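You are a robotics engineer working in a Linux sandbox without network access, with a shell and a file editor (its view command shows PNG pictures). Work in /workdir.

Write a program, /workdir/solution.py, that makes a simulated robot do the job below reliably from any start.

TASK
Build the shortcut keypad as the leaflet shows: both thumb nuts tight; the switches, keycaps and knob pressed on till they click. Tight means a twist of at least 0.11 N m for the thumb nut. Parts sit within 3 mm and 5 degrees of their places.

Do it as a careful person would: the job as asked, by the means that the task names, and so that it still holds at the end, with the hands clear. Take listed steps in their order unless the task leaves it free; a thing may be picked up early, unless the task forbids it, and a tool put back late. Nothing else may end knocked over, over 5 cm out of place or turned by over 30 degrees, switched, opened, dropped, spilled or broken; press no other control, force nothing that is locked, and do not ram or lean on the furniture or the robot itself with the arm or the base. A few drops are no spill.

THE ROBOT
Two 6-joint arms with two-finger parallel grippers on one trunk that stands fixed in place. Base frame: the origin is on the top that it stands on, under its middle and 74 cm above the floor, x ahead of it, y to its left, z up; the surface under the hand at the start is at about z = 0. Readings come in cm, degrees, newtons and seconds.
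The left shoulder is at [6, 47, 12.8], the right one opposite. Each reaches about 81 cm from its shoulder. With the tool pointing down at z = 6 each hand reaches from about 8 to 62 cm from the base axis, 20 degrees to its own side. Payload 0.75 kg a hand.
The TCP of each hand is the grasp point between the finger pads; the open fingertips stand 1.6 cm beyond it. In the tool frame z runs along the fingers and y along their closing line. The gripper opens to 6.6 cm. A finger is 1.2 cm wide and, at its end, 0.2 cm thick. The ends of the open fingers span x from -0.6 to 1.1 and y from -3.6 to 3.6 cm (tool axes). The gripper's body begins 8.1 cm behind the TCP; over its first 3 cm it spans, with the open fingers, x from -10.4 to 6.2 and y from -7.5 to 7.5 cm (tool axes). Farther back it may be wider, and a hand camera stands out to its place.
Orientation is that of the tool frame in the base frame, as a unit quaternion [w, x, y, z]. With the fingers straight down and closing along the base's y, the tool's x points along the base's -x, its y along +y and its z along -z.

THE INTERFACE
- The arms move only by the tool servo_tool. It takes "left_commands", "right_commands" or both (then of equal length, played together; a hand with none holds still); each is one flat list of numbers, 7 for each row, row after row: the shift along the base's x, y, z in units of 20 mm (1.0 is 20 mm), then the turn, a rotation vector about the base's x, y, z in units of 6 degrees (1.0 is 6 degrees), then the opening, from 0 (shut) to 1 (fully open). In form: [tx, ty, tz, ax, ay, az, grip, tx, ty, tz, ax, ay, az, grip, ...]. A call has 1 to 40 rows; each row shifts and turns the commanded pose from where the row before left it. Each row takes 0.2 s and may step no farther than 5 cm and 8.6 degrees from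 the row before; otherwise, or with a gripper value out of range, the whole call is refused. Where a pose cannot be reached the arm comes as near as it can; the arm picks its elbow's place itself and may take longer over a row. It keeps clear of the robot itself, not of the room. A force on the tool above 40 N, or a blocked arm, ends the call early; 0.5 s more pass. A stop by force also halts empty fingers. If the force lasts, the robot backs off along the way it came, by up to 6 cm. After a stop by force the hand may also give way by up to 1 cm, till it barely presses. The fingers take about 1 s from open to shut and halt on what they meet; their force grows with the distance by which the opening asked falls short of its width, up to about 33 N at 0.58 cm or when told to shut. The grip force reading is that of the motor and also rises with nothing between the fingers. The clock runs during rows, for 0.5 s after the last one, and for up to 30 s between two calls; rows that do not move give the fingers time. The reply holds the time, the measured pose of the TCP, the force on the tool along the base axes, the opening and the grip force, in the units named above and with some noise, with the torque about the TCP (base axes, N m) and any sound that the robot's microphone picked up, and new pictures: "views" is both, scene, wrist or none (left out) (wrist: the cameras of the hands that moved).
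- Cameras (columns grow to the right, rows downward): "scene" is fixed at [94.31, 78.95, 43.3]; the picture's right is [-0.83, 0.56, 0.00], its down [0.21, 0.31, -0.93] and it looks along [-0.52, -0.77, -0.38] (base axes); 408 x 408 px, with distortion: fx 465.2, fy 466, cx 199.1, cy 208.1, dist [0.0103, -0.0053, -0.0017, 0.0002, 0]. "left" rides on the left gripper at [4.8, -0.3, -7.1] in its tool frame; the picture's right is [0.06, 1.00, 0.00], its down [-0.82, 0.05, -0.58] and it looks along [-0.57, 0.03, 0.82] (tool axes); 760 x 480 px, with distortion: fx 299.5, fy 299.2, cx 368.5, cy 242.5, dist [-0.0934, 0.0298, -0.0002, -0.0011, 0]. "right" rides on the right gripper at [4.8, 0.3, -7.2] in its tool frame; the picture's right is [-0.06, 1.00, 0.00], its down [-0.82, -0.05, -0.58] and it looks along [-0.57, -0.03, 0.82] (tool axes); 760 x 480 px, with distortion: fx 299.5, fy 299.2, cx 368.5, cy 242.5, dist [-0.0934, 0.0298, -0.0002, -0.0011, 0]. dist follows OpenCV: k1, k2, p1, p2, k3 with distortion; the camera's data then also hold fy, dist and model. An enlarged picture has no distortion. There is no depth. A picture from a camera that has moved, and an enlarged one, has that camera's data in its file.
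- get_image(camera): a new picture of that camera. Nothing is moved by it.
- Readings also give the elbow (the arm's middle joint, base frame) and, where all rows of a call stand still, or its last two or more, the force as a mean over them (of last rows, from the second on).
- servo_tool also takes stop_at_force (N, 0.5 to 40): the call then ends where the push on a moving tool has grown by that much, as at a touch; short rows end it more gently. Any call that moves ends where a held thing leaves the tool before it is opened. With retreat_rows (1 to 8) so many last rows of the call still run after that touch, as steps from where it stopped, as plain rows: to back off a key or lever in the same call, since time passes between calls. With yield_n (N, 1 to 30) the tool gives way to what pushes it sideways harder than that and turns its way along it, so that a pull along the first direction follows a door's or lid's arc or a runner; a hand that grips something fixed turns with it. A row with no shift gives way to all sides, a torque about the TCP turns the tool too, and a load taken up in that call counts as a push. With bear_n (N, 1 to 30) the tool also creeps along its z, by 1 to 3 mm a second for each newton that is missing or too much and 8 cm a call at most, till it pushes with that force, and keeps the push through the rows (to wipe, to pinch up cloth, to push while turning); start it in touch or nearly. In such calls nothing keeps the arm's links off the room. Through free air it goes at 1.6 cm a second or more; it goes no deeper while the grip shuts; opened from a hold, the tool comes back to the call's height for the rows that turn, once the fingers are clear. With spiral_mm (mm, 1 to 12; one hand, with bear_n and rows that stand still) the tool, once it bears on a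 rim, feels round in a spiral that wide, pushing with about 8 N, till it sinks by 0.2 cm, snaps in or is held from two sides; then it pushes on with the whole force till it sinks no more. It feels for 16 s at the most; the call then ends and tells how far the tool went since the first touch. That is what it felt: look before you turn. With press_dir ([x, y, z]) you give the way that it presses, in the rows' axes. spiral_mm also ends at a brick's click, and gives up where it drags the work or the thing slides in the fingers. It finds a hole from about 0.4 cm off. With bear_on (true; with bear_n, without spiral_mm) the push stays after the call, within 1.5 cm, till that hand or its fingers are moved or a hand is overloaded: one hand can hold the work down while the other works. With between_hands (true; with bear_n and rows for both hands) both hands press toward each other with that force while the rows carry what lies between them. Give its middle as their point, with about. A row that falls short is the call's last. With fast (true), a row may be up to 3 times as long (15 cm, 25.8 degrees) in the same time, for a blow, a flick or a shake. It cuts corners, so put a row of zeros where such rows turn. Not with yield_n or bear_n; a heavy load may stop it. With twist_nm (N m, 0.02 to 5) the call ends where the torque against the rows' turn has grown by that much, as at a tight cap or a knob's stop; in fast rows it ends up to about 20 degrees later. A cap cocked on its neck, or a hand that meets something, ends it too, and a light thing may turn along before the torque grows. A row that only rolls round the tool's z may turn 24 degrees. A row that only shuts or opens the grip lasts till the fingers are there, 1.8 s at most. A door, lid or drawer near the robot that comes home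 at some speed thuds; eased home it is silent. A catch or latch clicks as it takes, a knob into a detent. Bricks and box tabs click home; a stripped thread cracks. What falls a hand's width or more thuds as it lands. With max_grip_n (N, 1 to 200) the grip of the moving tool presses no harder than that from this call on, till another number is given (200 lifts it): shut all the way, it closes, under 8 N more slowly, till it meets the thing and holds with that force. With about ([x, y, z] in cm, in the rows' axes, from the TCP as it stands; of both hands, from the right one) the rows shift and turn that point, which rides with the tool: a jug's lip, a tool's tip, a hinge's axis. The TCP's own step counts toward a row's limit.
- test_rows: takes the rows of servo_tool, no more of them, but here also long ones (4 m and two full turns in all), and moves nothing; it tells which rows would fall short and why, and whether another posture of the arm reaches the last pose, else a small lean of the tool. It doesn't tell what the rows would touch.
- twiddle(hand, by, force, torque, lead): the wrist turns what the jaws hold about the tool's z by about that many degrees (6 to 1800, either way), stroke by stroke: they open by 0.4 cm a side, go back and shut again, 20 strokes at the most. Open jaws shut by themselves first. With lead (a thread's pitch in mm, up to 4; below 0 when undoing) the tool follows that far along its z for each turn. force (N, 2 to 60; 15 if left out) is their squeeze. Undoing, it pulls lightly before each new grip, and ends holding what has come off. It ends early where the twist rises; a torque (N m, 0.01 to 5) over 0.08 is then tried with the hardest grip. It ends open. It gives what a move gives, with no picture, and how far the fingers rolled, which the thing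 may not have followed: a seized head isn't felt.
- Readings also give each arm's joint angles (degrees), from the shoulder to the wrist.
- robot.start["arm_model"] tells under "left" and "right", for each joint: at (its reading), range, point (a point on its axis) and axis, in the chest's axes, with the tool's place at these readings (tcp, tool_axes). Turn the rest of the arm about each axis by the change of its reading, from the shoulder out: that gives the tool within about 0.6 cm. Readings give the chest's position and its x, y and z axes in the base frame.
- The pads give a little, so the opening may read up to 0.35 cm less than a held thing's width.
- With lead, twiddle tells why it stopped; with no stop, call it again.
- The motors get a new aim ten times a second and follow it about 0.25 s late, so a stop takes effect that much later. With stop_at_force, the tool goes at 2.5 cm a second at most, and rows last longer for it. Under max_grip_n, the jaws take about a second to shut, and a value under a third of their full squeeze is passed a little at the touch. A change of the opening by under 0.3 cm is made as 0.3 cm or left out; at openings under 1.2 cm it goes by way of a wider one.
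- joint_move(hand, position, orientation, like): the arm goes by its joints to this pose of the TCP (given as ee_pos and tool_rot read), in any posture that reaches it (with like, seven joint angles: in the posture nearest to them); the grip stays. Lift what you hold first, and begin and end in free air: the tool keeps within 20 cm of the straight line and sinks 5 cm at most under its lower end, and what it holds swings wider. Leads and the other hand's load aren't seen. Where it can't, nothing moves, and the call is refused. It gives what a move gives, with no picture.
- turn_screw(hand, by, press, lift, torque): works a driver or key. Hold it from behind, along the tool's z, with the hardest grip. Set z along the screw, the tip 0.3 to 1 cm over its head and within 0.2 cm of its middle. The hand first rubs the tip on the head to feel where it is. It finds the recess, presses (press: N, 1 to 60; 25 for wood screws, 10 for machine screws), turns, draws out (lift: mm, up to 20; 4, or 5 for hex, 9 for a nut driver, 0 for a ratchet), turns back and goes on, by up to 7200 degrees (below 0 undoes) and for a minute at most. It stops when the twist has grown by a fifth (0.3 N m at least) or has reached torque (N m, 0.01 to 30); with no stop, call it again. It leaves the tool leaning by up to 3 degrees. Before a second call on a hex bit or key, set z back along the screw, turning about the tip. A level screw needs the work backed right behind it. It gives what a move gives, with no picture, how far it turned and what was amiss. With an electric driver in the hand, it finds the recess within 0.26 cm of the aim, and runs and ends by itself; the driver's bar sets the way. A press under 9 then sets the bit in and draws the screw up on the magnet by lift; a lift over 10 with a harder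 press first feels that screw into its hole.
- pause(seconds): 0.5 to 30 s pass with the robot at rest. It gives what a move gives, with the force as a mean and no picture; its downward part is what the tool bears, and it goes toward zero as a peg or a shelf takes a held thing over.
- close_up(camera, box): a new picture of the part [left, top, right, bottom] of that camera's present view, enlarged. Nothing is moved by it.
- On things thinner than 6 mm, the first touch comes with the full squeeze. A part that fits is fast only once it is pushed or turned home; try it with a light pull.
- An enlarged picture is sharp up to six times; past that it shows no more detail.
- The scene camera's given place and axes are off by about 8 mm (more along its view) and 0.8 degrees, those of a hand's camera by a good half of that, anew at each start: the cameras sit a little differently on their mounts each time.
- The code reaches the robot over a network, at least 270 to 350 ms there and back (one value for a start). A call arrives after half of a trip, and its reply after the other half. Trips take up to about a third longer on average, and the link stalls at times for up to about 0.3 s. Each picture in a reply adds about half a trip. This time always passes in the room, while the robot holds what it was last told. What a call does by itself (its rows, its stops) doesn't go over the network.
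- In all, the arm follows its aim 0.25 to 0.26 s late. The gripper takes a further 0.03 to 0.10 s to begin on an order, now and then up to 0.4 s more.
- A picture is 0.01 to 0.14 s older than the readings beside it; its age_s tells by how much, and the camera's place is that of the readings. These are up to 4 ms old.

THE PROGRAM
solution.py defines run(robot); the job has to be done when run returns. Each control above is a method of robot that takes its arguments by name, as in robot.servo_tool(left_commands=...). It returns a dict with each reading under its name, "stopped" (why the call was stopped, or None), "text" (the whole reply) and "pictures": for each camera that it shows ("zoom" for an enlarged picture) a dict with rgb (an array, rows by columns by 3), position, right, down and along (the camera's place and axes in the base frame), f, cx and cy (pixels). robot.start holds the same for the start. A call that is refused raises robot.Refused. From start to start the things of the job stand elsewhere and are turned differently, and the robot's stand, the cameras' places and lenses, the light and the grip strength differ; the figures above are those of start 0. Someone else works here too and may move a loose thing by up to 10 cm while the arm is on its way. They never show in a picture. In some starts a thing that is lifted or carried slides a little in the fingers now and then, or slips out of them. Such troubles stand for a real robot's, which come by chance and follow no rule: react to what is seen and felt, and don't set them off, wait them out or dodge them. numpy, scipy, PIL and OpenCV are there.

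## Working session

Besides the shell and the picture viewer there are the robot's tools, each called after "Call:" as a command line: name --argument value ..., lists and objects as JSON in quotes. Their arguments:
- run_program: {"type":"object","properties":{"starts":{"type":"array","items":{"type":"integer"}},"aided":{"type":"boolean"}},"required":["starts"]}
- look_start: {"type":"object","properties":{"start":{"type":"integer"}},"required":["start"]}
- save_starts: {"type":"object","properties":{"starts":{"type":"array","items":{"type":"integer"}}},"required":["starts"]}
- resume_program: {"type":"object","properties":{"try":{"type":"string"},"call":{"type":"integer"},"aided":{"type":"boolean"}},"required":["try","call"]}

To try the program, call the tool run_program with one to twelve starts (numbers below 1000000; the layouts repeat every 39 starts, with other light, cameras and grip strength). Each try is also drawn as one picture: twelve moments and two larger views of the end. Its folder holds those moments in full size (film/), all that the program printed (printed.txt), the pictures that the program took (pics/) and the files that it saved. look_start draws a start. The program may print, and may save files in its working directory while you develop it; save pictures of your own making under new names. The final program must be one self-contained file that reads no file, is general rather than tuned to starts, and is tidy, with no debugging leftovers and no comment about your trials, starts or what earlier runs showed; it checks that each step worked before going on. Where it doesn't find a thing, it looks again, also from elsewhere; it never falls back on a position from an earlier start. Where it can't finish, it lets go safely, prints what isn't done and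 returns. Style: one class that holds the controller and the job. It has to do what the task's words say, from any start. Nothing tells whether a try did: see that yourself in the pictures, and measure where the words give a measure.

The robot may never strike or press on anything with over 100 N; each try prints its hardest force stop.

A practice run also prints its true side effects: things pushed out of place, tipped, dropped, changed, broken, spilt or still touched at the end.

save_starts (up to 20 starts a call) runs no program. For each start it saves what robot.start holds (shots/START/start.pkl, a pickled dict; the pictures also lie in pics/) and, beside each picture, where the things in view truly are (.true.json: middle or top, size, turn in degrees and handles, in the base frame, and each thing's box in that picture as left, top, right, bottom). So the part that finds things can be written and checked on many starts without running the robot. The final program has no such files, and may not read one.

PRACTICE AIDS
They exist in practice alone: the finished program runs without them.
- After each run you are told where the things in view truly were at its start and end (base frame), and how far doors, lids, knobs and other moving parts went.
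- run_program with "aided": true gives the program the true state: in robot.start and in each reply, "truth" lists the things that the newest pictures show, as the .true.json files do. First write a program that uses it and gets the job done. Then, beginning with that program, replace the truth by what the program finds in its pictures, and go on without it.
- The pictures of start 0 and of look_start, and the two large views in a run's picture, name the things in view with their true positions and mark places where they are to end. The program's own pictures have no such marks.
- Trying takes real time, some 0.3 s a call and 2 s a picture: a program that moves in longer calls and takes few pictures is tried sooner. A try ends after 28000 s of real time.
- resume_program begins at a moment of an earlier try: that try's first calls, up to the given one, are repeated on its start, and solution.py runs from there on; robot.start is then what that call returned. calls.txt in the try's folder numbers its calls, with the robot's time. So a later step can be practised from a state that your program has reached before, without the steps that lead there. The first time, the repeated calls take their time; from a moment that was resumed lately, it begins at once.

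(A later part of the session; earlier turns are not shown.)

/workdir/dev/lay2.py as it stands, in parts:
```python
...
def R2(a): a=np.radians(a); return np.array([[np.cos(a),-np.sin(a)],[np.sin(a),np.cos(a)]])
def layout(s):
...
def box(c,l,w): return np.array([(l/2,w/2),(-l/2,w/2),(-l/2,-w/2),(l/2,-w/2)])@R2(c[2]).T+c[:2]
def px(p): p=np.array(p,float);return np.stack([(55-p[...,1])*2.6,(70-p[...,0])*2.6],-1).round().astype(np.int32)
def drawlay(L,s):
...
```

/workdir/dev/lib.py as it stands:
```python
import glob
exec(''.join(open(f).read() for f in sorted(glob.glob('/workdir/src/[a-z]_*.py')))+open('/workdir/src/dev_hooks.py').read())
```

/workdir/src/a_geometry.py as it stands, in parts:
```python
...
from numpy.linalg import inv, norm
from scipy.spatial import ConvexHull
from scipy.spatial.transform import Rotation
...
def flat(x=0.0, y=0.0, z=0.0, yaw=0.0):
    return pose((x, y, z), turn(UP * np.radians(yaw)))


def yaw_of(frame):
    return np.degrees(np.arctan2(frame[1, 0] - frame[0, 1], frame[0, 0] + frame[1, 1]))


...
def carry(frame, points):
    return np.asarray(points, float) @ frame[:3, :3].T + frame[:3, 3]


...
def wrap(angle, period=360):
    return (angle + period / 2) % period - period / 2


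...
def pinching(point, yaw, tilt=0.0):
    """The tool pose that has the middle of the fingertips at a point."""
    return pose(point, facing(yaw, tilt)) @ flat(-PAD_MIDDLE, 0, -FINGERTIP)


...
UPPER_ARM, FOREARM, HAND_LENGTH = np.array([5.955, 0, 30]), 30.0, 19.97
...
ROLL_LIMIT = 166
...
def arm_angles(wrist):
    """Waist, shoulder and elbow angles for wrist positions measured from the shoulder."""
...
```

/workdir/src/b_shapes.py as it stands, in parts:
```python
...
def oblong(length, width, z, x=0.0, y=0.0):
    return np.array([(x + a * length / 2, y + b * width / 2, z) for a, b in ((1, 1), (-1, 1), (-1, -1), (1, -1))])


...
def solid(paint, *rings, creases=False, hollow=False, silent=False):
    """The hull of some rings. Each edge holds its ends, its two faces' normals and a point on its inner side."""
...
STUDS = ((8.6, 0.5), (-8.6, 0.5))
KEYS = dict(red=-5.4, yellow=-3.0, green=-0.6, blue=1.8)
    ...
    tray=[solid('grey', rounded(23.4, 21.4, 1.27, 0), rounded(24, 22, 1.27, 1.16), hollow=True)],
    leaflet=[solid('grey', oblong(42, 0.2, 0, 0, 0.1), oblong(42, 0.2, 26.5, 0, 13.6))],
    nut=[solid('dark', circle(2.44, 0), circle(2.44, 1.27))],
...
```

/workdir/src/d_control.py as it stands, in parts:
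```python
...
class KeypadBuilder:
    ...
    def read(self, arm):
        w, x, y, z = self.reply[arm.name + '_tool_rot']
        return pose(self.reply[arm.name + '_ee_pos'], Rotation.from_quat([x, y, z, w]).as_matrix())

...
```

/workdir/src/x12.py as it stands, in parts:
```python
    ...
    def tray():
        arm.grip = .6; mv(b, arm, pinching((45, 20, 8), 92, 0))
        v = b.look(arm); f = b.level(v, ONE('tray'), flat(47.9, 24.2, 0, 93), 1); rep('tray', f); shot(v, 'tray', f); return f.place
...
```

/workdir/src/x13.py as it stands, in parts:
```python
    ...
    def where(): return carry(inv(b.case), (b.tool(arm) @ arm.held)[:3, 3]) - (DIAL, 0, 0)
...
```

```bash
cd /workdir/src && git -C /workdir status >/dev/null 2>&1; mkdir -p old && mv x*.py old/ && mv d_control.py e_control.py && python3 - <<'E'
p='b_shapes.py'; s=open(p).read()
s=s.replace("leaflet=[solid('grey', oblong(42, 0.2, 0, 0, 0.1), oblong(42, 0.2, 26.5, 0, 13.6))],","leaflet=[solid('grey', oblong(42, 0.2, 0, -21, 0.1), oblong(42, 0.2, 26.5, -21, 13.6))],")
open(p,'w').write(s)
E
cat > d_layout.py <<'E'
# ---------------------------------------------------------------- room on the bench (for one pose or arrays of them)

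REACH = 59.3
HAND_BALLS = np.array([(0.3, 3.4, 1.3, 0.5), (0.3, -3.4, 1.3, 0.5), (0, 3.5, -4, 2.5), (0, -3.5, -4, 2.5), (0, 5.5, -10, 2.5),
                       (0, -5.5, -10, 2.5), (-8, 0, -10, 3.2), (4.5, 0, -9.5, 2.8), (0, 0, -HAND_LENGTH, 4)])
CASE_RIM = np.array([(x, y, 0) for x in np.linspace(-10.2, 10.2, 13) for y in (-2.7, 2.7)])


def spread_out(frames, points):
    return points @ np.swapaxes(frames[..., :3, :3], -1, -2) + frames[..., None, :3, 3]


def off_leaflet(leaflet, points):
    """How far points lie outside the leaflet, whose frame is at the left end of its front edge."""
    x, y, z = np.moveaxis(carry(inv(leaflet), points), -1, 0)
    outside = np.stack([np.abs(x + 21) - 21, np.maximum(0.454 * z - 0.891 * y, np.maximum(z - 26.5, y - 19.3))])
    return norm(np.maximum(outside, 0), axis=0) + np.minimum(outside.max(0), 0)


def off_tray(tray, points):
    outside = np.abs(carry(inv(tray), points)[..., :2]) - (10.8, 9.8)
    return norm(np.maximum(outside, 0), axis=-1) + np.minimum(outside.max(-1), 0) - 1.2


def leeway(shoulder, leaflet, tools):
    """What an arm has to spare at these tool poses: the least of its reach, its wrist's roll and its gap to the leaflet."""
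    balls = spread_out(tools, HAND_BALLS[:, :3])
    wrist = balls[..., -1, :] - shoulder
    waist, rise, _ = arm_angles(wrist)
    outward = UPPER_ARM[0] * np.cos(rise) + UPPER_ARM[2] * np.sin(rise)
    elbow = np.stack([outward * np.cos(waist), outward * np.sin(waist),
                      UPPER_ARM[2] * np.cos(rise) - UPPER_ARM[0] * np.sin(rise)], -1)
    links = shoulder + np.concatenate([np.linspace(0.6 * elbow, elbow, 3, axis=-2), np.linspace(elbow, wrist, 6, axis=-2)], -2)
    roll = wrap(np.degrees(np.arctan2(-tools[..., 0, 1], tools[..., 1, 1]) - waist))
    return np.min([REACH - norm(wrist, axis=-1), (ROLL_LIMIT - np.abs(roll)) / 4, off_leaflet(leaflet, links).min(-1) - 3.5,
                   (off_leaflet(leaflet, balls) - HAND_BALLS[:, 3]).min(-1)], 0)


def bench_grid(leaflet):
    """Places for the case, in rows along the leaflet's front edge."""
    along, across, turns = np.arange(-48.0, 26), np.arange(-36, 16, 0.5), np.arange(-90, 46, 7.5)
    places = np.tile([flat(yaw=angle) for angle in turns], (len(along), len(across), 1, 1, 1))
    places[..., 0, 3], places[..., 1, 3] = along[:, None, None], across[:, None]
    return leaflet @ places


def travel_costs(toll, start):
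    """The least sum of tolls from one cell of a grid to each other cell."""
    costs = np.full(toll.shape, np.inf)
    costs[start] = 0
    while True:
        better = np.minimum(costs, minimum_filter(costs, 3, mode='nearest') + toll)
        if (better == costs).all():
            return costs
        costs = better


def way_to(costs, cell):
    """The cells from the start of travel_costs to a cell, as straight as the costs allow."""
    cells, origin = [np.array(cell)], np.argwhere(costs == 0)[0]
    while costs[tuple(cells[-1])] > 0:
        near = np.clip(cells[-1] + list(product((-1, 0, 1), repeat=3)), 0, np.array(costs.shape) - 1)
        cells.append(near[np.argmin(costs[tuple(near.T)] + 0.02 * norm(near - origin, axis=1))])
    return tuple(np.transpose(cells[::-1]))


E
sed -i 's/^from scipy.spatial import ConvexHull/from scipy.ndimage import minimum_filter\nfrom scipy.spatial import ConvexHull/' a_geometry.py
cat > ../dev/plan3.py <<'E'
from lib import *
from lay2 import layout,R2,drawlay,px,box
import sys
class P(KeypadBuilder):
    def __init__(s,L):
        s.left=Record(name='left',side=1,shoulder=np.array([6,47,12.8]),tray=flat(*L['B'][:2],0,L['B'][2]))
        s.right=Record(name='right',side=-1,shoulder=np.array([6,-47,12.8]),tray=flat(*L['A'][:2],0,L['A'][2]))
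        s.arms=dict(left=s.left,right=s.right)
        lf=L['leaf']; s.leaflet=flat(*(lf[:2]+R2(lf[2])@[21,-9.65]),0,lf[2]); s.case=flat(*L['case'][:2],0,L['case'][2])
    def spare(s,arm,tools): return leeway(arm.shoulder,s.leaflet,tools)
    def gaps(s,places):
        rim=spread_out(places,CASE_RIM)
        edge=s.left.tray[1,3]+11-rim[...,1]
        return np.minimum(off_leaflet(s.leaflet,rim),edge).min(-1),np.min([off_tray(a.tray,rim).min(-1) for a in s.arms.values()],0)
    def comfort(s,arm,places):
        if arm is s.right: tools=[pinching((0,y,z),180,15) for y,z in((0,1),(-4.5,5.2),(4.5,5.2))]
        else: tools=[pinching((x,y,2.8),yaw) for x,y in STUDS for yaw in(0,-90,-180)]+[pinching((KEYS['red']-1,0,7),0,0),pinching((KEYS['blue'],0,2.4),0,20)]
        return np.min([s.spare(arm,places@t) for t in tools],0)
    def route(s,worker,mover,grasp):
        places=bench_grid(s.leaflet); hard,soft=s.gaps(places)
        start=np.unravel_index(np.argmin(norm(places[...,:2,3]-s.case[:2,3],axis=-1)+10*norm(places[...,:2,0]-s.case[:2,0],axis=-1)),hard.shape)
        free=hard>.7; reach=np.full(hard.shape,-9.); reach[free]=s.spare(mover,places[free]@grasp)
        least=np.minimum(np.minimum(hard,np.maximum(soft,0)),reach+1)
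        toll=np.where(reach>-1,1+np.clip(2.5-least,0,2)**2+8*(soft<.9),np.inf)
        costs=travel_costs(toll,start)
        ok=np.isfinite(costs)&(np.minimum(hard,soft)>1)
        comfort=s.comfort(worker,places[ok]); gap=np.minimum(hard,soft)[ok]
        k=np.argmin(costs[ok]+40*np.maximum(3-comfort,0)**2+40*np.maximum(2-gap,0)**2)
        way=way_to(costs,np.argwhere(ok)[k])
        return places[way],soft[way],hard[way],reach[way],comfort[k],gap[k]
def hold(arm,x,tilt): return pinching((arm.side*x,0,.7),90-90*arm.side,tilt)
ims=[]
for n in range(39):
    L=layout(n); p=P(L); im=drawlay(L,n); out=f'{n:2d}'; t0=time.time()
    for worker in (p.right,p.left):
        opts=[(p.spare(a,p.case@hold(a,x,t)),a,x,t) for x,t in((2.5,18),(4.5,18),(6.5,20),(8,25)) for a in ((p.right,p.left) if worker is p.right else (p.left,))]
        sp,a,x,t=next((o for o in opts if o[0]>1.5),max(opts,key=lambda o:o[0]))
        w,soft,hard,reach,c,g=p.route(worker,a,hold(a,x,t))
        p.case=w[-1]; out+=f' | {a.name[0]} x{x} sp{sp:.1f} n{len(w)} soft{soft[1:].min() if len(w)>1 else 9:.1f} hard{hard.min():.1f} r{reach.min():.1f} -> {w[-1][:2,3].round()} {yaw_of(w[-1]):.0f} c{c:.1f} g{g:.1f}'
        cv2.polylines(im,[px(box(np.r_[w[-1][:2,3],yaw_of(w[-1])],20.4,5.4))],True,(255,0,0) if worker is p.right else (0,0,255)); cv2.polylines(im,[px(w[:,:2,3])],False,(0,120,255))
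    print(out,'%.1f'%(time.time()-t0),flush=True); ims.append(im)
ims.append(ims[-1]*0)
cv2.imwrite('m.png',np.vstack([np.hstack(ims[i:i+5]) for i in range(0,40,5)]))
E
cd ../dev && time python3 plan3.py
```

```text
 0 | l x2.5 sp2.4 n20 soft1.9 hard2.0 r1.5 -> [39.  3.] 77 c1.1 g1.9 | l x2.5 sp1.5 n18 soft2.5 hard2.0 r1.5 -> [38. 20.] 92 c3.1 g2.9 2.8
 1 | r x2.5 sp6.8 n4 soft2.2 hard11.1 r6.0 -> [42. -3.] 82 c3.1 g2.2 | l x2.5 sp3.3 n21 soft2.2 hard2.5 r1.7 -> [32.  8.] 90 c3.2 g2.3 1.9
 2 | r x2.5 sp1.8 n10 soft2.0 hard7.2 r1.9 -> [ 45. -10.] 72 c3.0 g2.0 | l x8 sp-1.4 n27 soft1.4 hard1.6 r-1.4 -> [34.  9.] 95 c2.3 g1.5 1.7
 3 | r x2.5 sp7.0 n3 soft3.3 hard13.8 r5.5 -> [ 49. -10.] 72 c3.3 g3.3 | l x8 sp-3.9 n36 soft1.7 hard1.7 r-3.9 -> [38. 15.] 94 c3.0 g1.9 2.1
 4 | r x2.5 sp5.9 n3 soft3.3 hard10.7 r5.6 -> [48. -8.] 74 c3.1 g4.2 | l x8 sp-1.1 n77 soft-10.9 hard0.8 r-1.1 -> [21. 26.] -0 c0.4 g1.0 2.4
 5 | l x2.5 sp4.0 n21 soft2.1 hard4.1 r2.3 -> [40. -4.] 79 c3.1 g2.1 | l x2.5 sp3.5 n13 soft1.7 hard2.5 r1.9 -> [43.  8.] 34 c2.2 g1.7 2.6
 6 | r x8 sp1.4 n6 soft2.7 hard11.2 r1.2 -> [ 48. -10.] 79 c3.0 g2.7 | l x8 sp-2.0 n36 soft1.1 hard1.1 r-2.0 -> [36. 13.] 102 c2.6 g1.2 3.3
 7 | r x2.5 sp5.4 n3 soft2.9 hard10.5 r5.5 -> [46. -9.] 91 c3.1 g2.9 | l x8 sp3.6 n36 soft1.8 hard2.0 r1.4 -> [32. 14.] 98 c2.6 g1.8 2.2
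 8 | r x2.5 sp7.0 n3 soft3.9 hard13.4 r6.3 -> [46. -8.] 82 c3.3 g3.9 | l x8 sp2.2 n39 soft1.7 hard1.6 r0.8 -> [32. 15.] 98 c2.9 g1.7 2.1
 9 | l x6.5 sp1.8 n18 soft2.2 hard8.2 r1.1 -> [43. -9.] 82 c3.0 g2.2 | l x8 sp3.1 n22 soft2.1 hard4.0 r2.8 -> [35.  9.] 89 c3.1 g2.6 2.6
10 | l x2.5 sp5.1 n25 soft2.1 hard2.9 r3.1 -> [38.  2.] 85 c1.5 g2.1 | l x2.5 sp3.4 n12 soft2.2 hard2.9 r3.3 -> [45. 12.] 32 c2.3 g2.2 2.6
11 | r x2.5 sp2.6 n10 soft2.5 hard7.7 r3.0 -> [47. -7.] 74 c2.8 g2.5 | l x8 sp-0.6 n25 soft2.0 hard2.5 r-0.6 -> [38. 10.] 89 c3.1 g2.1 2.4
12 | l x4.5 sp1.7 n29 soft1.1 hard2.9 r1.3 -> [39. -0.] 104 c1.0 g1.1 | l x2.5 sp2.6 n23 soft2.2 hard2.9 r2.3 -> [33. 21.] 104 c2.9 g2.4 2.6
13 | r x2.5 sp4.2 n5 soft2.5 hard11.6 r3.7 -> [48. -8.] 75 c2.8 g2.5 | l x8 sp-1.1 n73 soft-10.9 hard0.7 r-1.1 -> [24. 24.] -7 c-0.7 g1.2 2.6
14 | r x4.5 sp2.3 n16 soft1.8 hard9.3 r1.9 -> [44. -5.] 80 c2.9 g1.8 | l x4.5 sp1.6 n8 soft1.1 hard1.2 r-0.4 -> [42.  3.] 35 c-1.7 g1.1 2.4
15 | l x2.5 sp3.8 n19 soft1.6 hard4.4 r3.8 -> [40. -1.] 86 c3.0 g1.6 | l x2.5 sp4.9 n15 soft2.5 hard4.4 r4.9 -> [39. 12.] 94 c3.0 g2.6 2.6
16 | r x2.5 sp4.3 n4 soft3.2 hard8.1 r4.2 -> [ 49. -10.] 77 c3.1 g3.2 | l x8 sp-2.8 n65 soft-10.1 hard0.7 r-2.8 -> [25. 25.] -5 c2.3 g1.6 2.5
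17 | l x2.5 sp2.9 n23 soft2.1 hard4.0 r2.9 -> [40.  1.] 82 c2.2 g2.1 | l x2.5 sp4.0 n12 soft1.2 hard1.3 r0.9 -> [36. 12.] 89 c1.4 g1.4 2.5
18 | l x2.5 sp1.6 n23 soft2.0 hard4.5 r1.2 -> [39. -3.] 80 c3.0 g2.0 | l x2.5 sp4.8 n11 soft1.9 hard2.4 r4.6 -> [39.  7.] 58 c3.0 g1.9 2.6
19 | r x2.5 sp4.9 n9 soft1.9 hard10.0 r4.6 -> [48. -8.] 71 c3.0 g1.9 | l x8 sp-1.9 n34 soft0.9 hard1.1 r-1.9 -> [37. 12.] 94 c2.0 g1.3 2.4
20 | r x2.5 sp4.3 n6 soft2.4 hard9.6 r4.5 -> [48. -8.] 72 c2.9 g2.9 | l x8 sp-2.4 n81 soft-10.9 hard0.8 r-2.4 -> [21. 25.] -3 c1.6 g1.0 2.6
21 | r x2.5 sp3.9 n4 soft2.6 hard12.6 r4.1 -> [45. -8.] 88 c3.1 g2.6 | l x6.5 sp1.7 n38 soft1.8 hard1.6 r1.4 -> [32. 12.] 96 c2.9 g1.8 2.5
22 | r x2.5 sp4.7 n7 soft2.6 hard13.0 r4.8 -> [49. -9.] 74 c2.9 g2.6 | l x8 sp-2.9 n28 soft1.9 hard2.9 r-2.9 -> [34.  8.] 81 c3.1 g2.1 2.4
23 | r x2.5 sp5.7 n4 soft2.8 hard11.2 r5.1 -> [47. -8.] 72 c3.1 g2.8 | l x8 sp-1.3 n28 soft1.9 hard3.3 r-1.3 -> [33.  8.] 95 c2.9 g3.4 2.7
24 | r x2.5 sp5.4 n3 soft2.6 hard10.8 r5.1 -> [48. -8.] 72 c3.1 g2.6 | l x8 sp-2.3 n30 soft1.8 hard2.5 r-2.3 -> [35. 10.] 95 c3.2 g2.7 2.5
25 | l x2.5 sp6.5 n20 soft1.6 hard2.8 r2.0 -> [41. -2.] 81 c3.0 g1.6 | l x2.5 sp2.0 n21 soft2.5 hard2.9 r2.0 -> [40. 18.] 104 c3.1 g3.0 2.6
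26 | r x2.5 sp2.3 n22 soft2.2 hard3.3 r2.1 -> [40. -8.] 82 c3.0 g2.2 | l x4.5 sp2.7 n19 soft2.5 hard2.7 r2.4 -> [36. 10.] 97 c3.0 g2.7 2.4
27 | l x2.5 sp2.2 n28 soft1.8 hard2.8 r2.0 -> [38.  1.] 84 c3.0 g1.8 | l x2.5 sp5.6 n10 soft2.5 hard2.9 r4.8 -> [36. 10.] 92 c3.1 g2.6 2.5
28 | l x2.5 sp4.2 n16 soft1.4 hard1.1 r-0.2 -> [44.  3.] 40 c-0.9 g1.1 | l x2.5 sp-0.2 n10 soft1.4 hard1.1 r-0.2 -> [46. 12.] 32 c1.9 g1.9 2.6
29 | r x6.5 sp1.6 n25 soft1.8 hard4.4 r0.7 -> [38.  1.] 84 c2.5 g1.8 | l x2.5 sp4.3 n23 soft1.6 hard1.6 r1.0 -> [37. 23.] 92 c2.5 g1.7 2.4
30 | r x2.5 sp2.2 n5 soft2.4 hard14.3 r2.6 -> [ 50. -10.] 68 c3.2 g2.4 | l x8 sp-6.1 n1 soft9.0 hard14.3 r-6.1 -> [ 50. -10.] 68 c-18.5 g2.4 2.4
31 | r x2.5 sp2.0 n16 soft2.1 hard3.6 r1.9 -> [ 43. -11.] 76 c3.0 g2.1 | l x8 sp1.0 n24 soft1.7 hard1.8 r1.0 -> [34. 11.] 99 c2.3 g1.7 2.4
32 | r x4.5 sp1.8 n23 soft1.7 hard2.8 r1.9 -> [40. -1.] 81 c2.9 g1.7 | l x2.5 sp4.9 n15 soft2.5 hard2.7 r2.7 -> [36. 13.] 96 c3.0 g2.5 2.4
33 | r x2.5 sp5.8 n3 soft3.7 hard10.3 r4.5 -> [48. -8.] 70 c2.8 g4.7 | l x8 sp-3.2 n28 soft1.9 hard2.9 r-3.2 -> [37.  9.] 84 c2.9 g1.9 2.5
34 | l x2.5 sp2.5 n30 soft1.5 hard2.3 r1.7 -> [37.  0.] 85 c2.6 g1.5 | l x2.5 sp5.2 n10 soft2.3 hard2.5 r3.9 -> [35.  9.] 92 c2.9 g2.4 2.6
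35 | r x2.5 sp2.6 n3 soft1.5 hard6.6 r2.0 -> [50. -8.] 68 c2.3 g1.5 | l x8 sp-4.5 n1 soft9.0 hard6.8 r-4.5 -> [50. -8.] 68 c-16.5 g1.5 2.2
36 | r x2.5 sp4.6 n6 soft2.6 hard12.1 r4.6 -> [48. -9.] 74 c3.2 g2.7 | l x8 sp-2.2 n30 soft1.7 hard2.9 r-2.2 -> [34.  8.] 88 c3.0 g2.0 2.0
37 | r x2.5 sp4.9 n4 soft2.2 hard11.7 r4.9 -> [ 50. -10.] 70 c3.0 g2.2 | l x8 sp-5.2 n1 soft9.0 hard11.7 r-5.2 -> [ 50. -10.] 70 c-18.4 g2.2 1.8
38 | r x2.5 sp3.9 n11 soft1.9 hard8.1 r3.8 -> [47. -7.] 74 c3.0 g1.9 | l x8 sp-0.2 n32 soft1.4 hard1.3 r-0.2 -> [35.  8.] 97 c1.9 g1.5 2.0
real	1m34.893s
user	1m19.970s
sys	0m14.815s
```

View /workdir/dev/m.png

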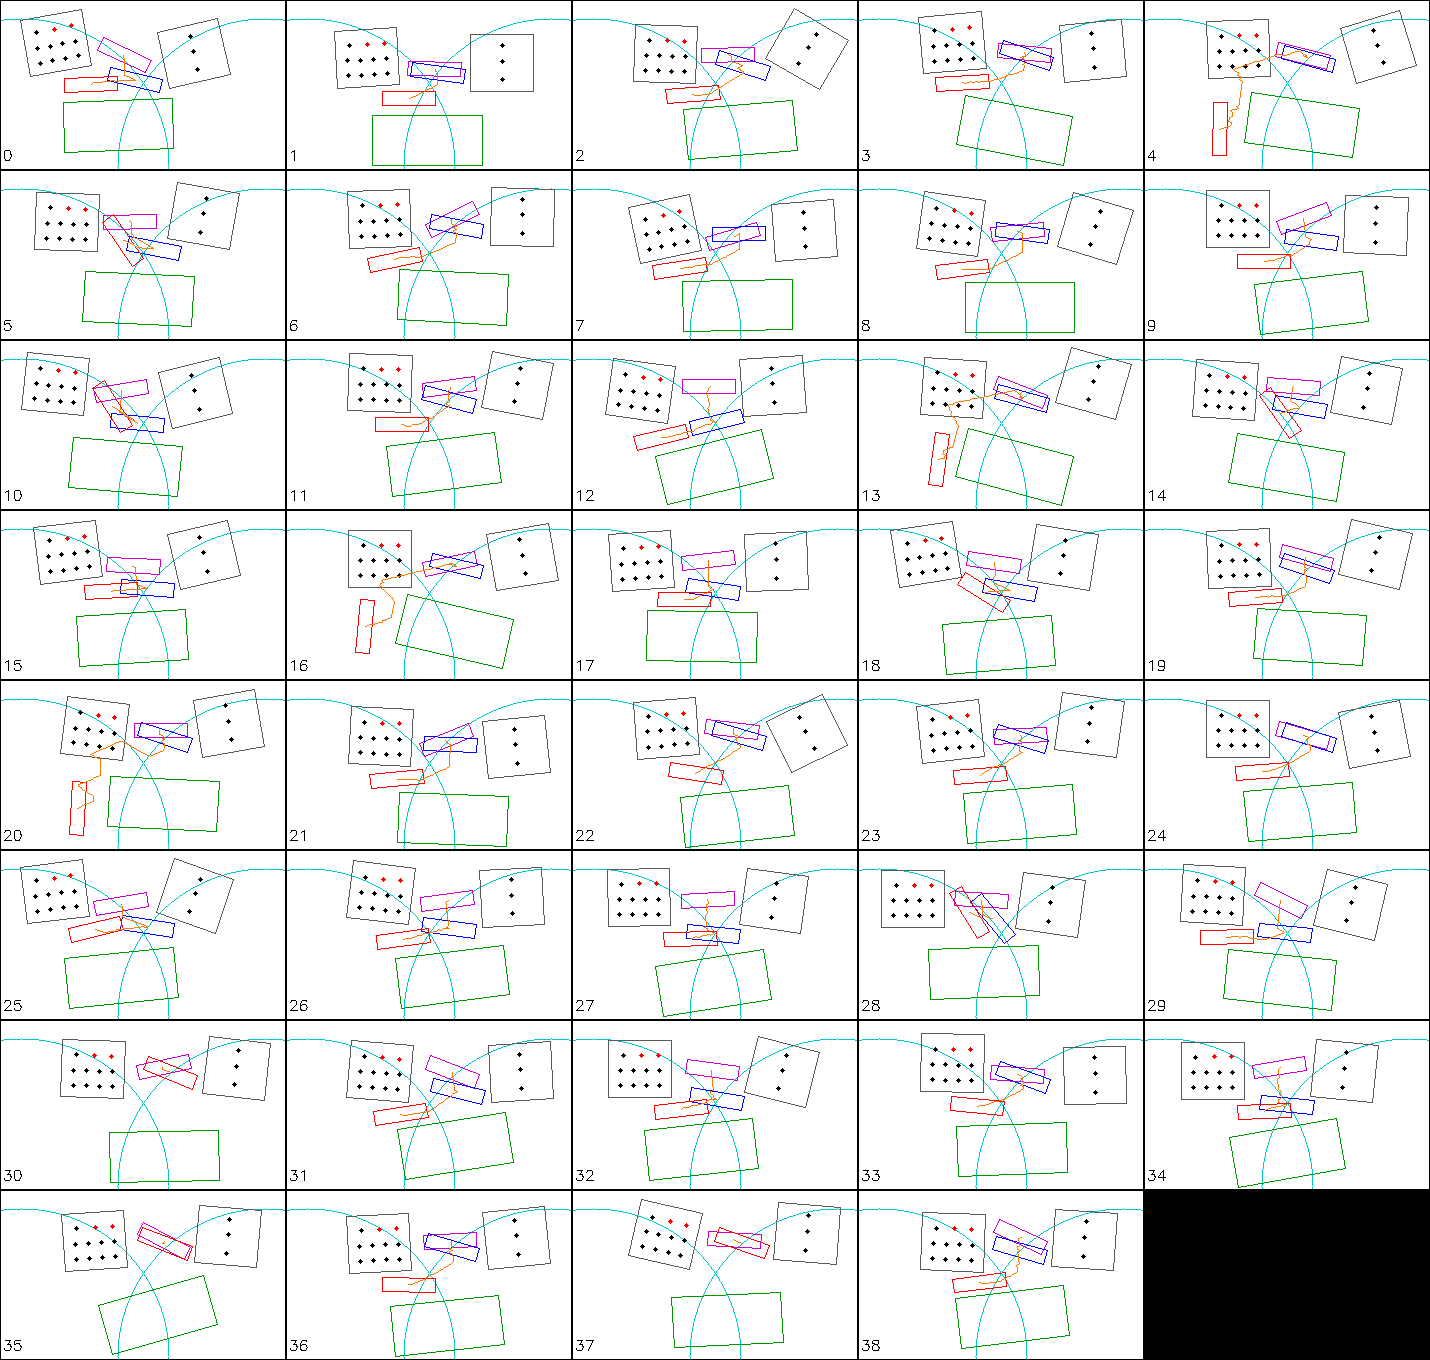

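```bash
cd /workdir && ls src src/old && cd dev && python3 - <<'E'
s=open('plan3.py').read()
s=s.replace("""        return np.min([s.spare(arm,places@t) for t in tools],0)
""","""        c=np.min([s.spare(arm,places@t) for t in tools],0)
        return np.minimum(c,s.spare(s.left,places@hold(s.left,4.5,20))+.5) if arm is s.right else c
""")
s=s.replace("((0,1),(-4.5,5.2),(4.5,5.2))","((0,1),(-4,5.2),(4,5.2))")
s=s.replace("40*np.maximum(3-comfort,0)**2+40*np.maximum(2-gap,0)**2","30*np.maximum(3-comfort,0)**2+300*np.maximum(1-comfort,0)+40*np.maximum(2-gap,0)**2")
s=s.replace("(pinching((x,y,2.8),yaw)","(pinching((x,y,2.8),yaw)")
open('plan3.py','w').write(s)
E
time python3 plan3.py
```

```text
src:
a_geometry.py
b_shapes.py
c_vision.py
d_layout.py
dev_hooks.py
e_control.py
old

src/old:
x1.py
x10.py
x11.py
x12.py
x13.py
x2.py
x3.py
x4.py
x5.py
x6.py
x7.py
x8.py
x9.py
xcommon.py
 0 | l x2.5 sp2.4 n20 soft1.9 hard2.0 r1.5 -> [39.  3.] 77 c1.2 g1.9 | l x2.5 sp1.5 n18 soft2.5 hard2.0 r1.5 -> [38. 20.] 92 c3.1 g2.9 3.0
 1 | r x2.5 sp6.8 n3 soft2.2 hard11.6 r6.1 -> [43. -3.] 82 c3.1 g2.2 | l x2.5 sp3.0 n22 soft2.2 hard2.5 r1.7 -> [32.  8.] 90 c3.2 g2.3 2.6
 2 | r x2.5 sp1.8 n18 soft2.5 hard6.2 r1.8 -> [41. -9.] 88 c2.9 g4.1 | l x4.5 sp2.0 n22 soft1.5 hard1.8 r1.4 -> [34.  9.] 95 c2.3 g1.5 2.7
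 3 | r x2.5 sp7.0 n13 soft3.6 hard7.2 r6.6 -> [44. -9.] 102 c3.0 g4.2 | l x4.5 sp1.8 n26 soft1.7 hard1.7 r1.2 -> [38. 15.] 94 c3.0 g1.9 2.6
 4 | r x2.5 sp5.9 n10 soft2.8 hard6.5 r5.2 -> [44. -8.] 97 c3.1 g3.7 | l x4.5 sp2.0 n80 soft-11.0 hard0.7 r-0.0 -> [21. 26.] -0 c0.4 g1.0 2.2
 5 | l x2.5 sp4.0 n20 soft2.0 hard5.1 r4.3 -> [41. -1.] 79 c2.9 g2.0 | l x2.5 sp5.2 n10 soft1.7 hard2.5 r1.9 -> [43.  8.] 34 c2.2 g1.7 2.1
 6 | r x8 sp1.4 n15 soft3.7 hard6.3 r1.2 -> [44. -7.] 94 c3.0 g3.7 | l x4.5 sp2.0 n27 soft1.1 hard1.1 r0.7 -> [36. 13.] 102 c2.6 g1.2 2.2
 7 | r x2.5 sp5.4 n2 soft4.0 hard10.5 r5.5 -> [44. -8.] 98 c2.9 g4.0 | l x4.5 sp1.7 n33 soft1.8 hard2.0 r1.1 -> [32. 14.] 98 c2.6 g1.8 2.5
 8 | r x2.5 sp7.0 n6 soft3.1 hard12.0 r6.3 -> [44. -6.] 90 c3.0 g3.4 | l x4.5 sp2.4 n35 soft1.7 hard1.6 r1.4 -> [32. 15.] 98 c2.9 g1.7 2.7
 9 | l x6.5 sp1.8 n23 soft2.8 hard7.1 r1.6 -> [41. -9.] 89 c3.0 g3.1 | l x4.5 sp2.5 n19 soft2.4 hard4.0 r1.9 -> [35.  9.] 89 c3.1 g2.6 2.7
10 | l x2.5 sp5.1 n25 soft2.1 hard2.9 r3.1 -> [38.  2.] 85 c1.7 g2.1 | l x2.5 sp3.4 n12 soft2.2 hard2.9 r3.3 -> [45. 12.] 32 c2.3 g2.2 2.9
11 | r x2.5 sp2.6 n16 soft2.5 hard7.1 r3.0 -> [44. -6.] 89 c2.9 g2.9 | l x4.5 sp2.4 n22 soft2.1 hard2.7 r2.4 -> [38. 10.] 89 c3.1 g2.1 2.8
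12 | l x4.5 sp1.7 n29 soft1.1 hard2.9 r1.3 -> [39. -0.] 104 c1.1 g1.1 | l x2.5 sp2.6 n21 soft1.9 hard2.6 r2.3 -> [34. 19.] 104 c2.7 g1.9 2.7
13 | r x2.5 sp4.2 n12 soft2.7 hard5.9 r3.2 -> [44. -8.] 98 c2.9 g3.3 | l x4.5 sp1.7 n76 soft-10.5 hard0.8 r-0.7 -> [24. 24.] -7 c-0.7 g1.2 2.8
14 | r x4.5 sp2.3 n18 soft2.8 hard8.5 r1.9 -> [44. -4.] 80 c3.0 g2.8 | l x2.5 sp1.8 n8 soft1.1 hard1.1 r-1.0 -> [43.  4.] 27 c-1.2 g1.1 2.7
15 | l x2.5 sp3.8 n20 soft2.5 hard4.0 r3.8 -> [39. -1.] 86 c3.0 g2.7 | l x2.5 sp4.8 n14 soft2.6 hard4.0 r4.5 -> [39. 12.] 94 c3.0 g2.6 2.4
16 | r x2.5 sp4.3 n12 soft3.0 hard3.2 r4.2 -> [44. -8.] 100 c3.0 g3.2 | l x4.5 sp1.8 n66 soft-9.8 hard0.7 r-0.6 -> [25. 25.] -5 c2.3 g1.6 2.4
17 | l x2.5 sp2.9 n24 soft2.1 hard3.6 r2.9 -> [39.  1.] 82 c2.6 g2.1 | l x2.5 sp4.3 n12 soft1.2 hard1.3 r0.9 -> [36. 12.] 89 c1.4 g1.4 2.4
18 | l x2.5 sp1.6 n22 soft2.0 hard5.0 r1.2 -> [40. -1.] 80 c2.8 g2.0 | l x2.5 sp6.1 n9 soft1.9 hard2.4 r5.8 -> [39.  7.] 58 c3.0 g1.9 2.5
19 | r x2.5 sp4.9 n16 soft2.3 hard6.9 r4.5 -> [44. -8.] 101 c3.0 g2.3 | l x4.5 sp1.9 n27 soft0.9 hard1.1 r0.4 -> [37. 12.] 94 c2.0 g1.3 2.4
20 | r x2.5 sp4.3 n14 soft2.4 hard7.1 r4.3 -> [44. -7.] 94 c2.9 g3.7 | l x4.5 sp2.1 n69 soft-10.9 hard0.8 r0.0 -> [21. 25.] -3 c1.6 g1.0 2.6
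21 | r x2.5 sp3.9 n6 soft2.5 hard11.7 r4.1 -> [44. -6.] 88 c2.9 g2.7 | l x4.5 sp1.9 n36 soft1.8 hard1.6 r1.4 -> [32. 12.] 96 c2.9 g1.8 2.6
22 | r x2.5 sp4.7 n15 soft3.0 hard11.4 r4.6 -> [44. -8.] 96 c2.9 g3.5 | l x4.5 sp1.8 n23 soft2.0 hard2.9 r1.8 -> [34.  8.] 81 c3.1 g2.1 2.6
23 | r x2.5 sp5.7 n10 soft2.1 hard10.7 r4.8 -> [44. -6.] 88 c3.0 g2.1 | l x4.5 sp2.0 n25 soft2.0 hard3.4 r1.5 -> [33.  8.] 95 c2.9 g3.4 2.3
24 | r x2.5 sp5.4 n10 soft2.4 hard8.6 r4.5 -> [44. -6.] 88 c2.9 g2.4 | l x4.5 sp2.0 n23 soft1.8 hard2.9 r0.7 -> [35. 10.] 95 c3.2 g2.7 2.1
25 | l x2.5 sp6.5 n21 soft2.5 hard2.8 r2.3 -> [40. -1.] 81 c3.0 g2.5 | l x2.5 sp2.3 n20 soft2.7 hard2.9 r2.3 -> [40. 18.] 104 c3.1 g3.0 2.2
26 | r x2.5 sp2.3 n21 soft2.2 hard3.8 r2.1 -> [41. -7.] 82 c2.8 g2.2 | l x4.5 sp2.4 n19 soft2.4 hard2.7 r2.4 -> [36. 10.] 97 c3.0 g2.7 2.5
27 | l x2.5 sp2.2 n29 soft2.3 hard2.8 r2.0 -> [37.  1.] 84 c3.0 g2.3 | l x2.5 sp5.2 n10 soft2.5 hard2.9 r4.4 -> [36. 10.] 92 c3.1 g2.6 2.5
28 | l x2.5 sp4.2 n16 soft1.4 hard1.1 r-0.2 -> [44.  3.] 40 c-0.8 g1.1 | l x2.5 sp-0.2 n10 soft1.4 hard1.1 r-0.2 -> [46. 12.] 32 c1.9 g1.9 2.6
29 | r x6.5 sp1.6 n25 soft1.8 hard4.4 r0.7 -> [38.  1.] 84 c2.8 g1.8 | l x2.5 sp4.3 n17 soft1.7 hard1.7 r1.4 -> [37. 17.] 92 c2.3 g1.7 2.6
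30 | r x2.5 sp2.2 n16 soft3.8 hard12.0 r2.6 -> [44. -7.] 91 c3.0 g3.8 | l x4.5 sp1.9 n24 soft2.1 hard2.9 r1.6 -> [34.  8.] 91 c3.2 g3.4 2.6
31 | r x2.5 sp2.0 n21 soft2.9 hard2.7 r1.9 -> [ 40. -10.] 92 c2.8 g3.1 | l x4.5 sp1.8 n23 soft1.7 hard2.0 r1.4 -> [34. 11.] 99 c2.3 g1.7 2.7
32 | r x4.5 sp1.8 n24 soft2.1 hard2.8 r1.9 -> [39. -1.] 81 c2.9 g2.1 | l x2.5 sp4.9 n15 soft2.5 hard2.7 r2.7 -> [36. 13.] 96 c3.0 g2.5 2.5
33 | r x2.5 sp5.8 n11 soft2.3 hard8.9 r6.0 -> [44. -5.] 84 c3.0 g2.3 | l x4.5 sp2.0 n20 soft1.9 hard2.9 r1.8 -> [37.  9.] 84 c2.9 g1.9 2.7
34 | l x2.5 sp2.5 n31 soft2.0 hard1.9 r1.7 -> [37.  0.] 85 c2.5 g2.0 | l x2.5 sp4.7 n10 soft2.3 hard2.5 r3.9 -> [35.  9.] 92 c2.9 g2.4 2.6
35 | r x2.5 sp2.6 n19 soft1.8 hard3.2 r1.5 -> [41. -9.] 98 c2.5 g1.8 | l x4.5 sp3.2 n22 soft1.9 hard2.2 r1.3 -> [35. 12.] 98 c2.9 g1.9 2.4
36 | r x2.5 sp4.6 n13 soft2.8 hard11.1 r4.6 -> [44. -6.] 88 c3.1 g2.8 | l x4.5 sp2.0 n26 soft1.8 hard3.1 r2.0 -> [34.  8.] 88 c3.0 g2.0 2.4
37 | r x2.5 sp4.9 n14 soft3.5 hard9.3 r4.9 -> [44. -5.] 86 c2.9 g3.5 | l x4.5 sp1.9 n22 soft2.1 hard2.0 r1.5 -> [35.  9.] 93 c2.8 g2.2 2.4
38 | r x2.5 sp3.9 n17 soft2.4 hard5.8 r2.8 -> [44. -7.] 89 c3.0 g2.7 | l x4.5 sp2.0 n26 soft1.4 hard1.3 r0.9 -> [35.  8.] 97 c1.9 g1.5 2.4
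real	1m39.409s
user	1m23.598s
sys	0m15.117s
```

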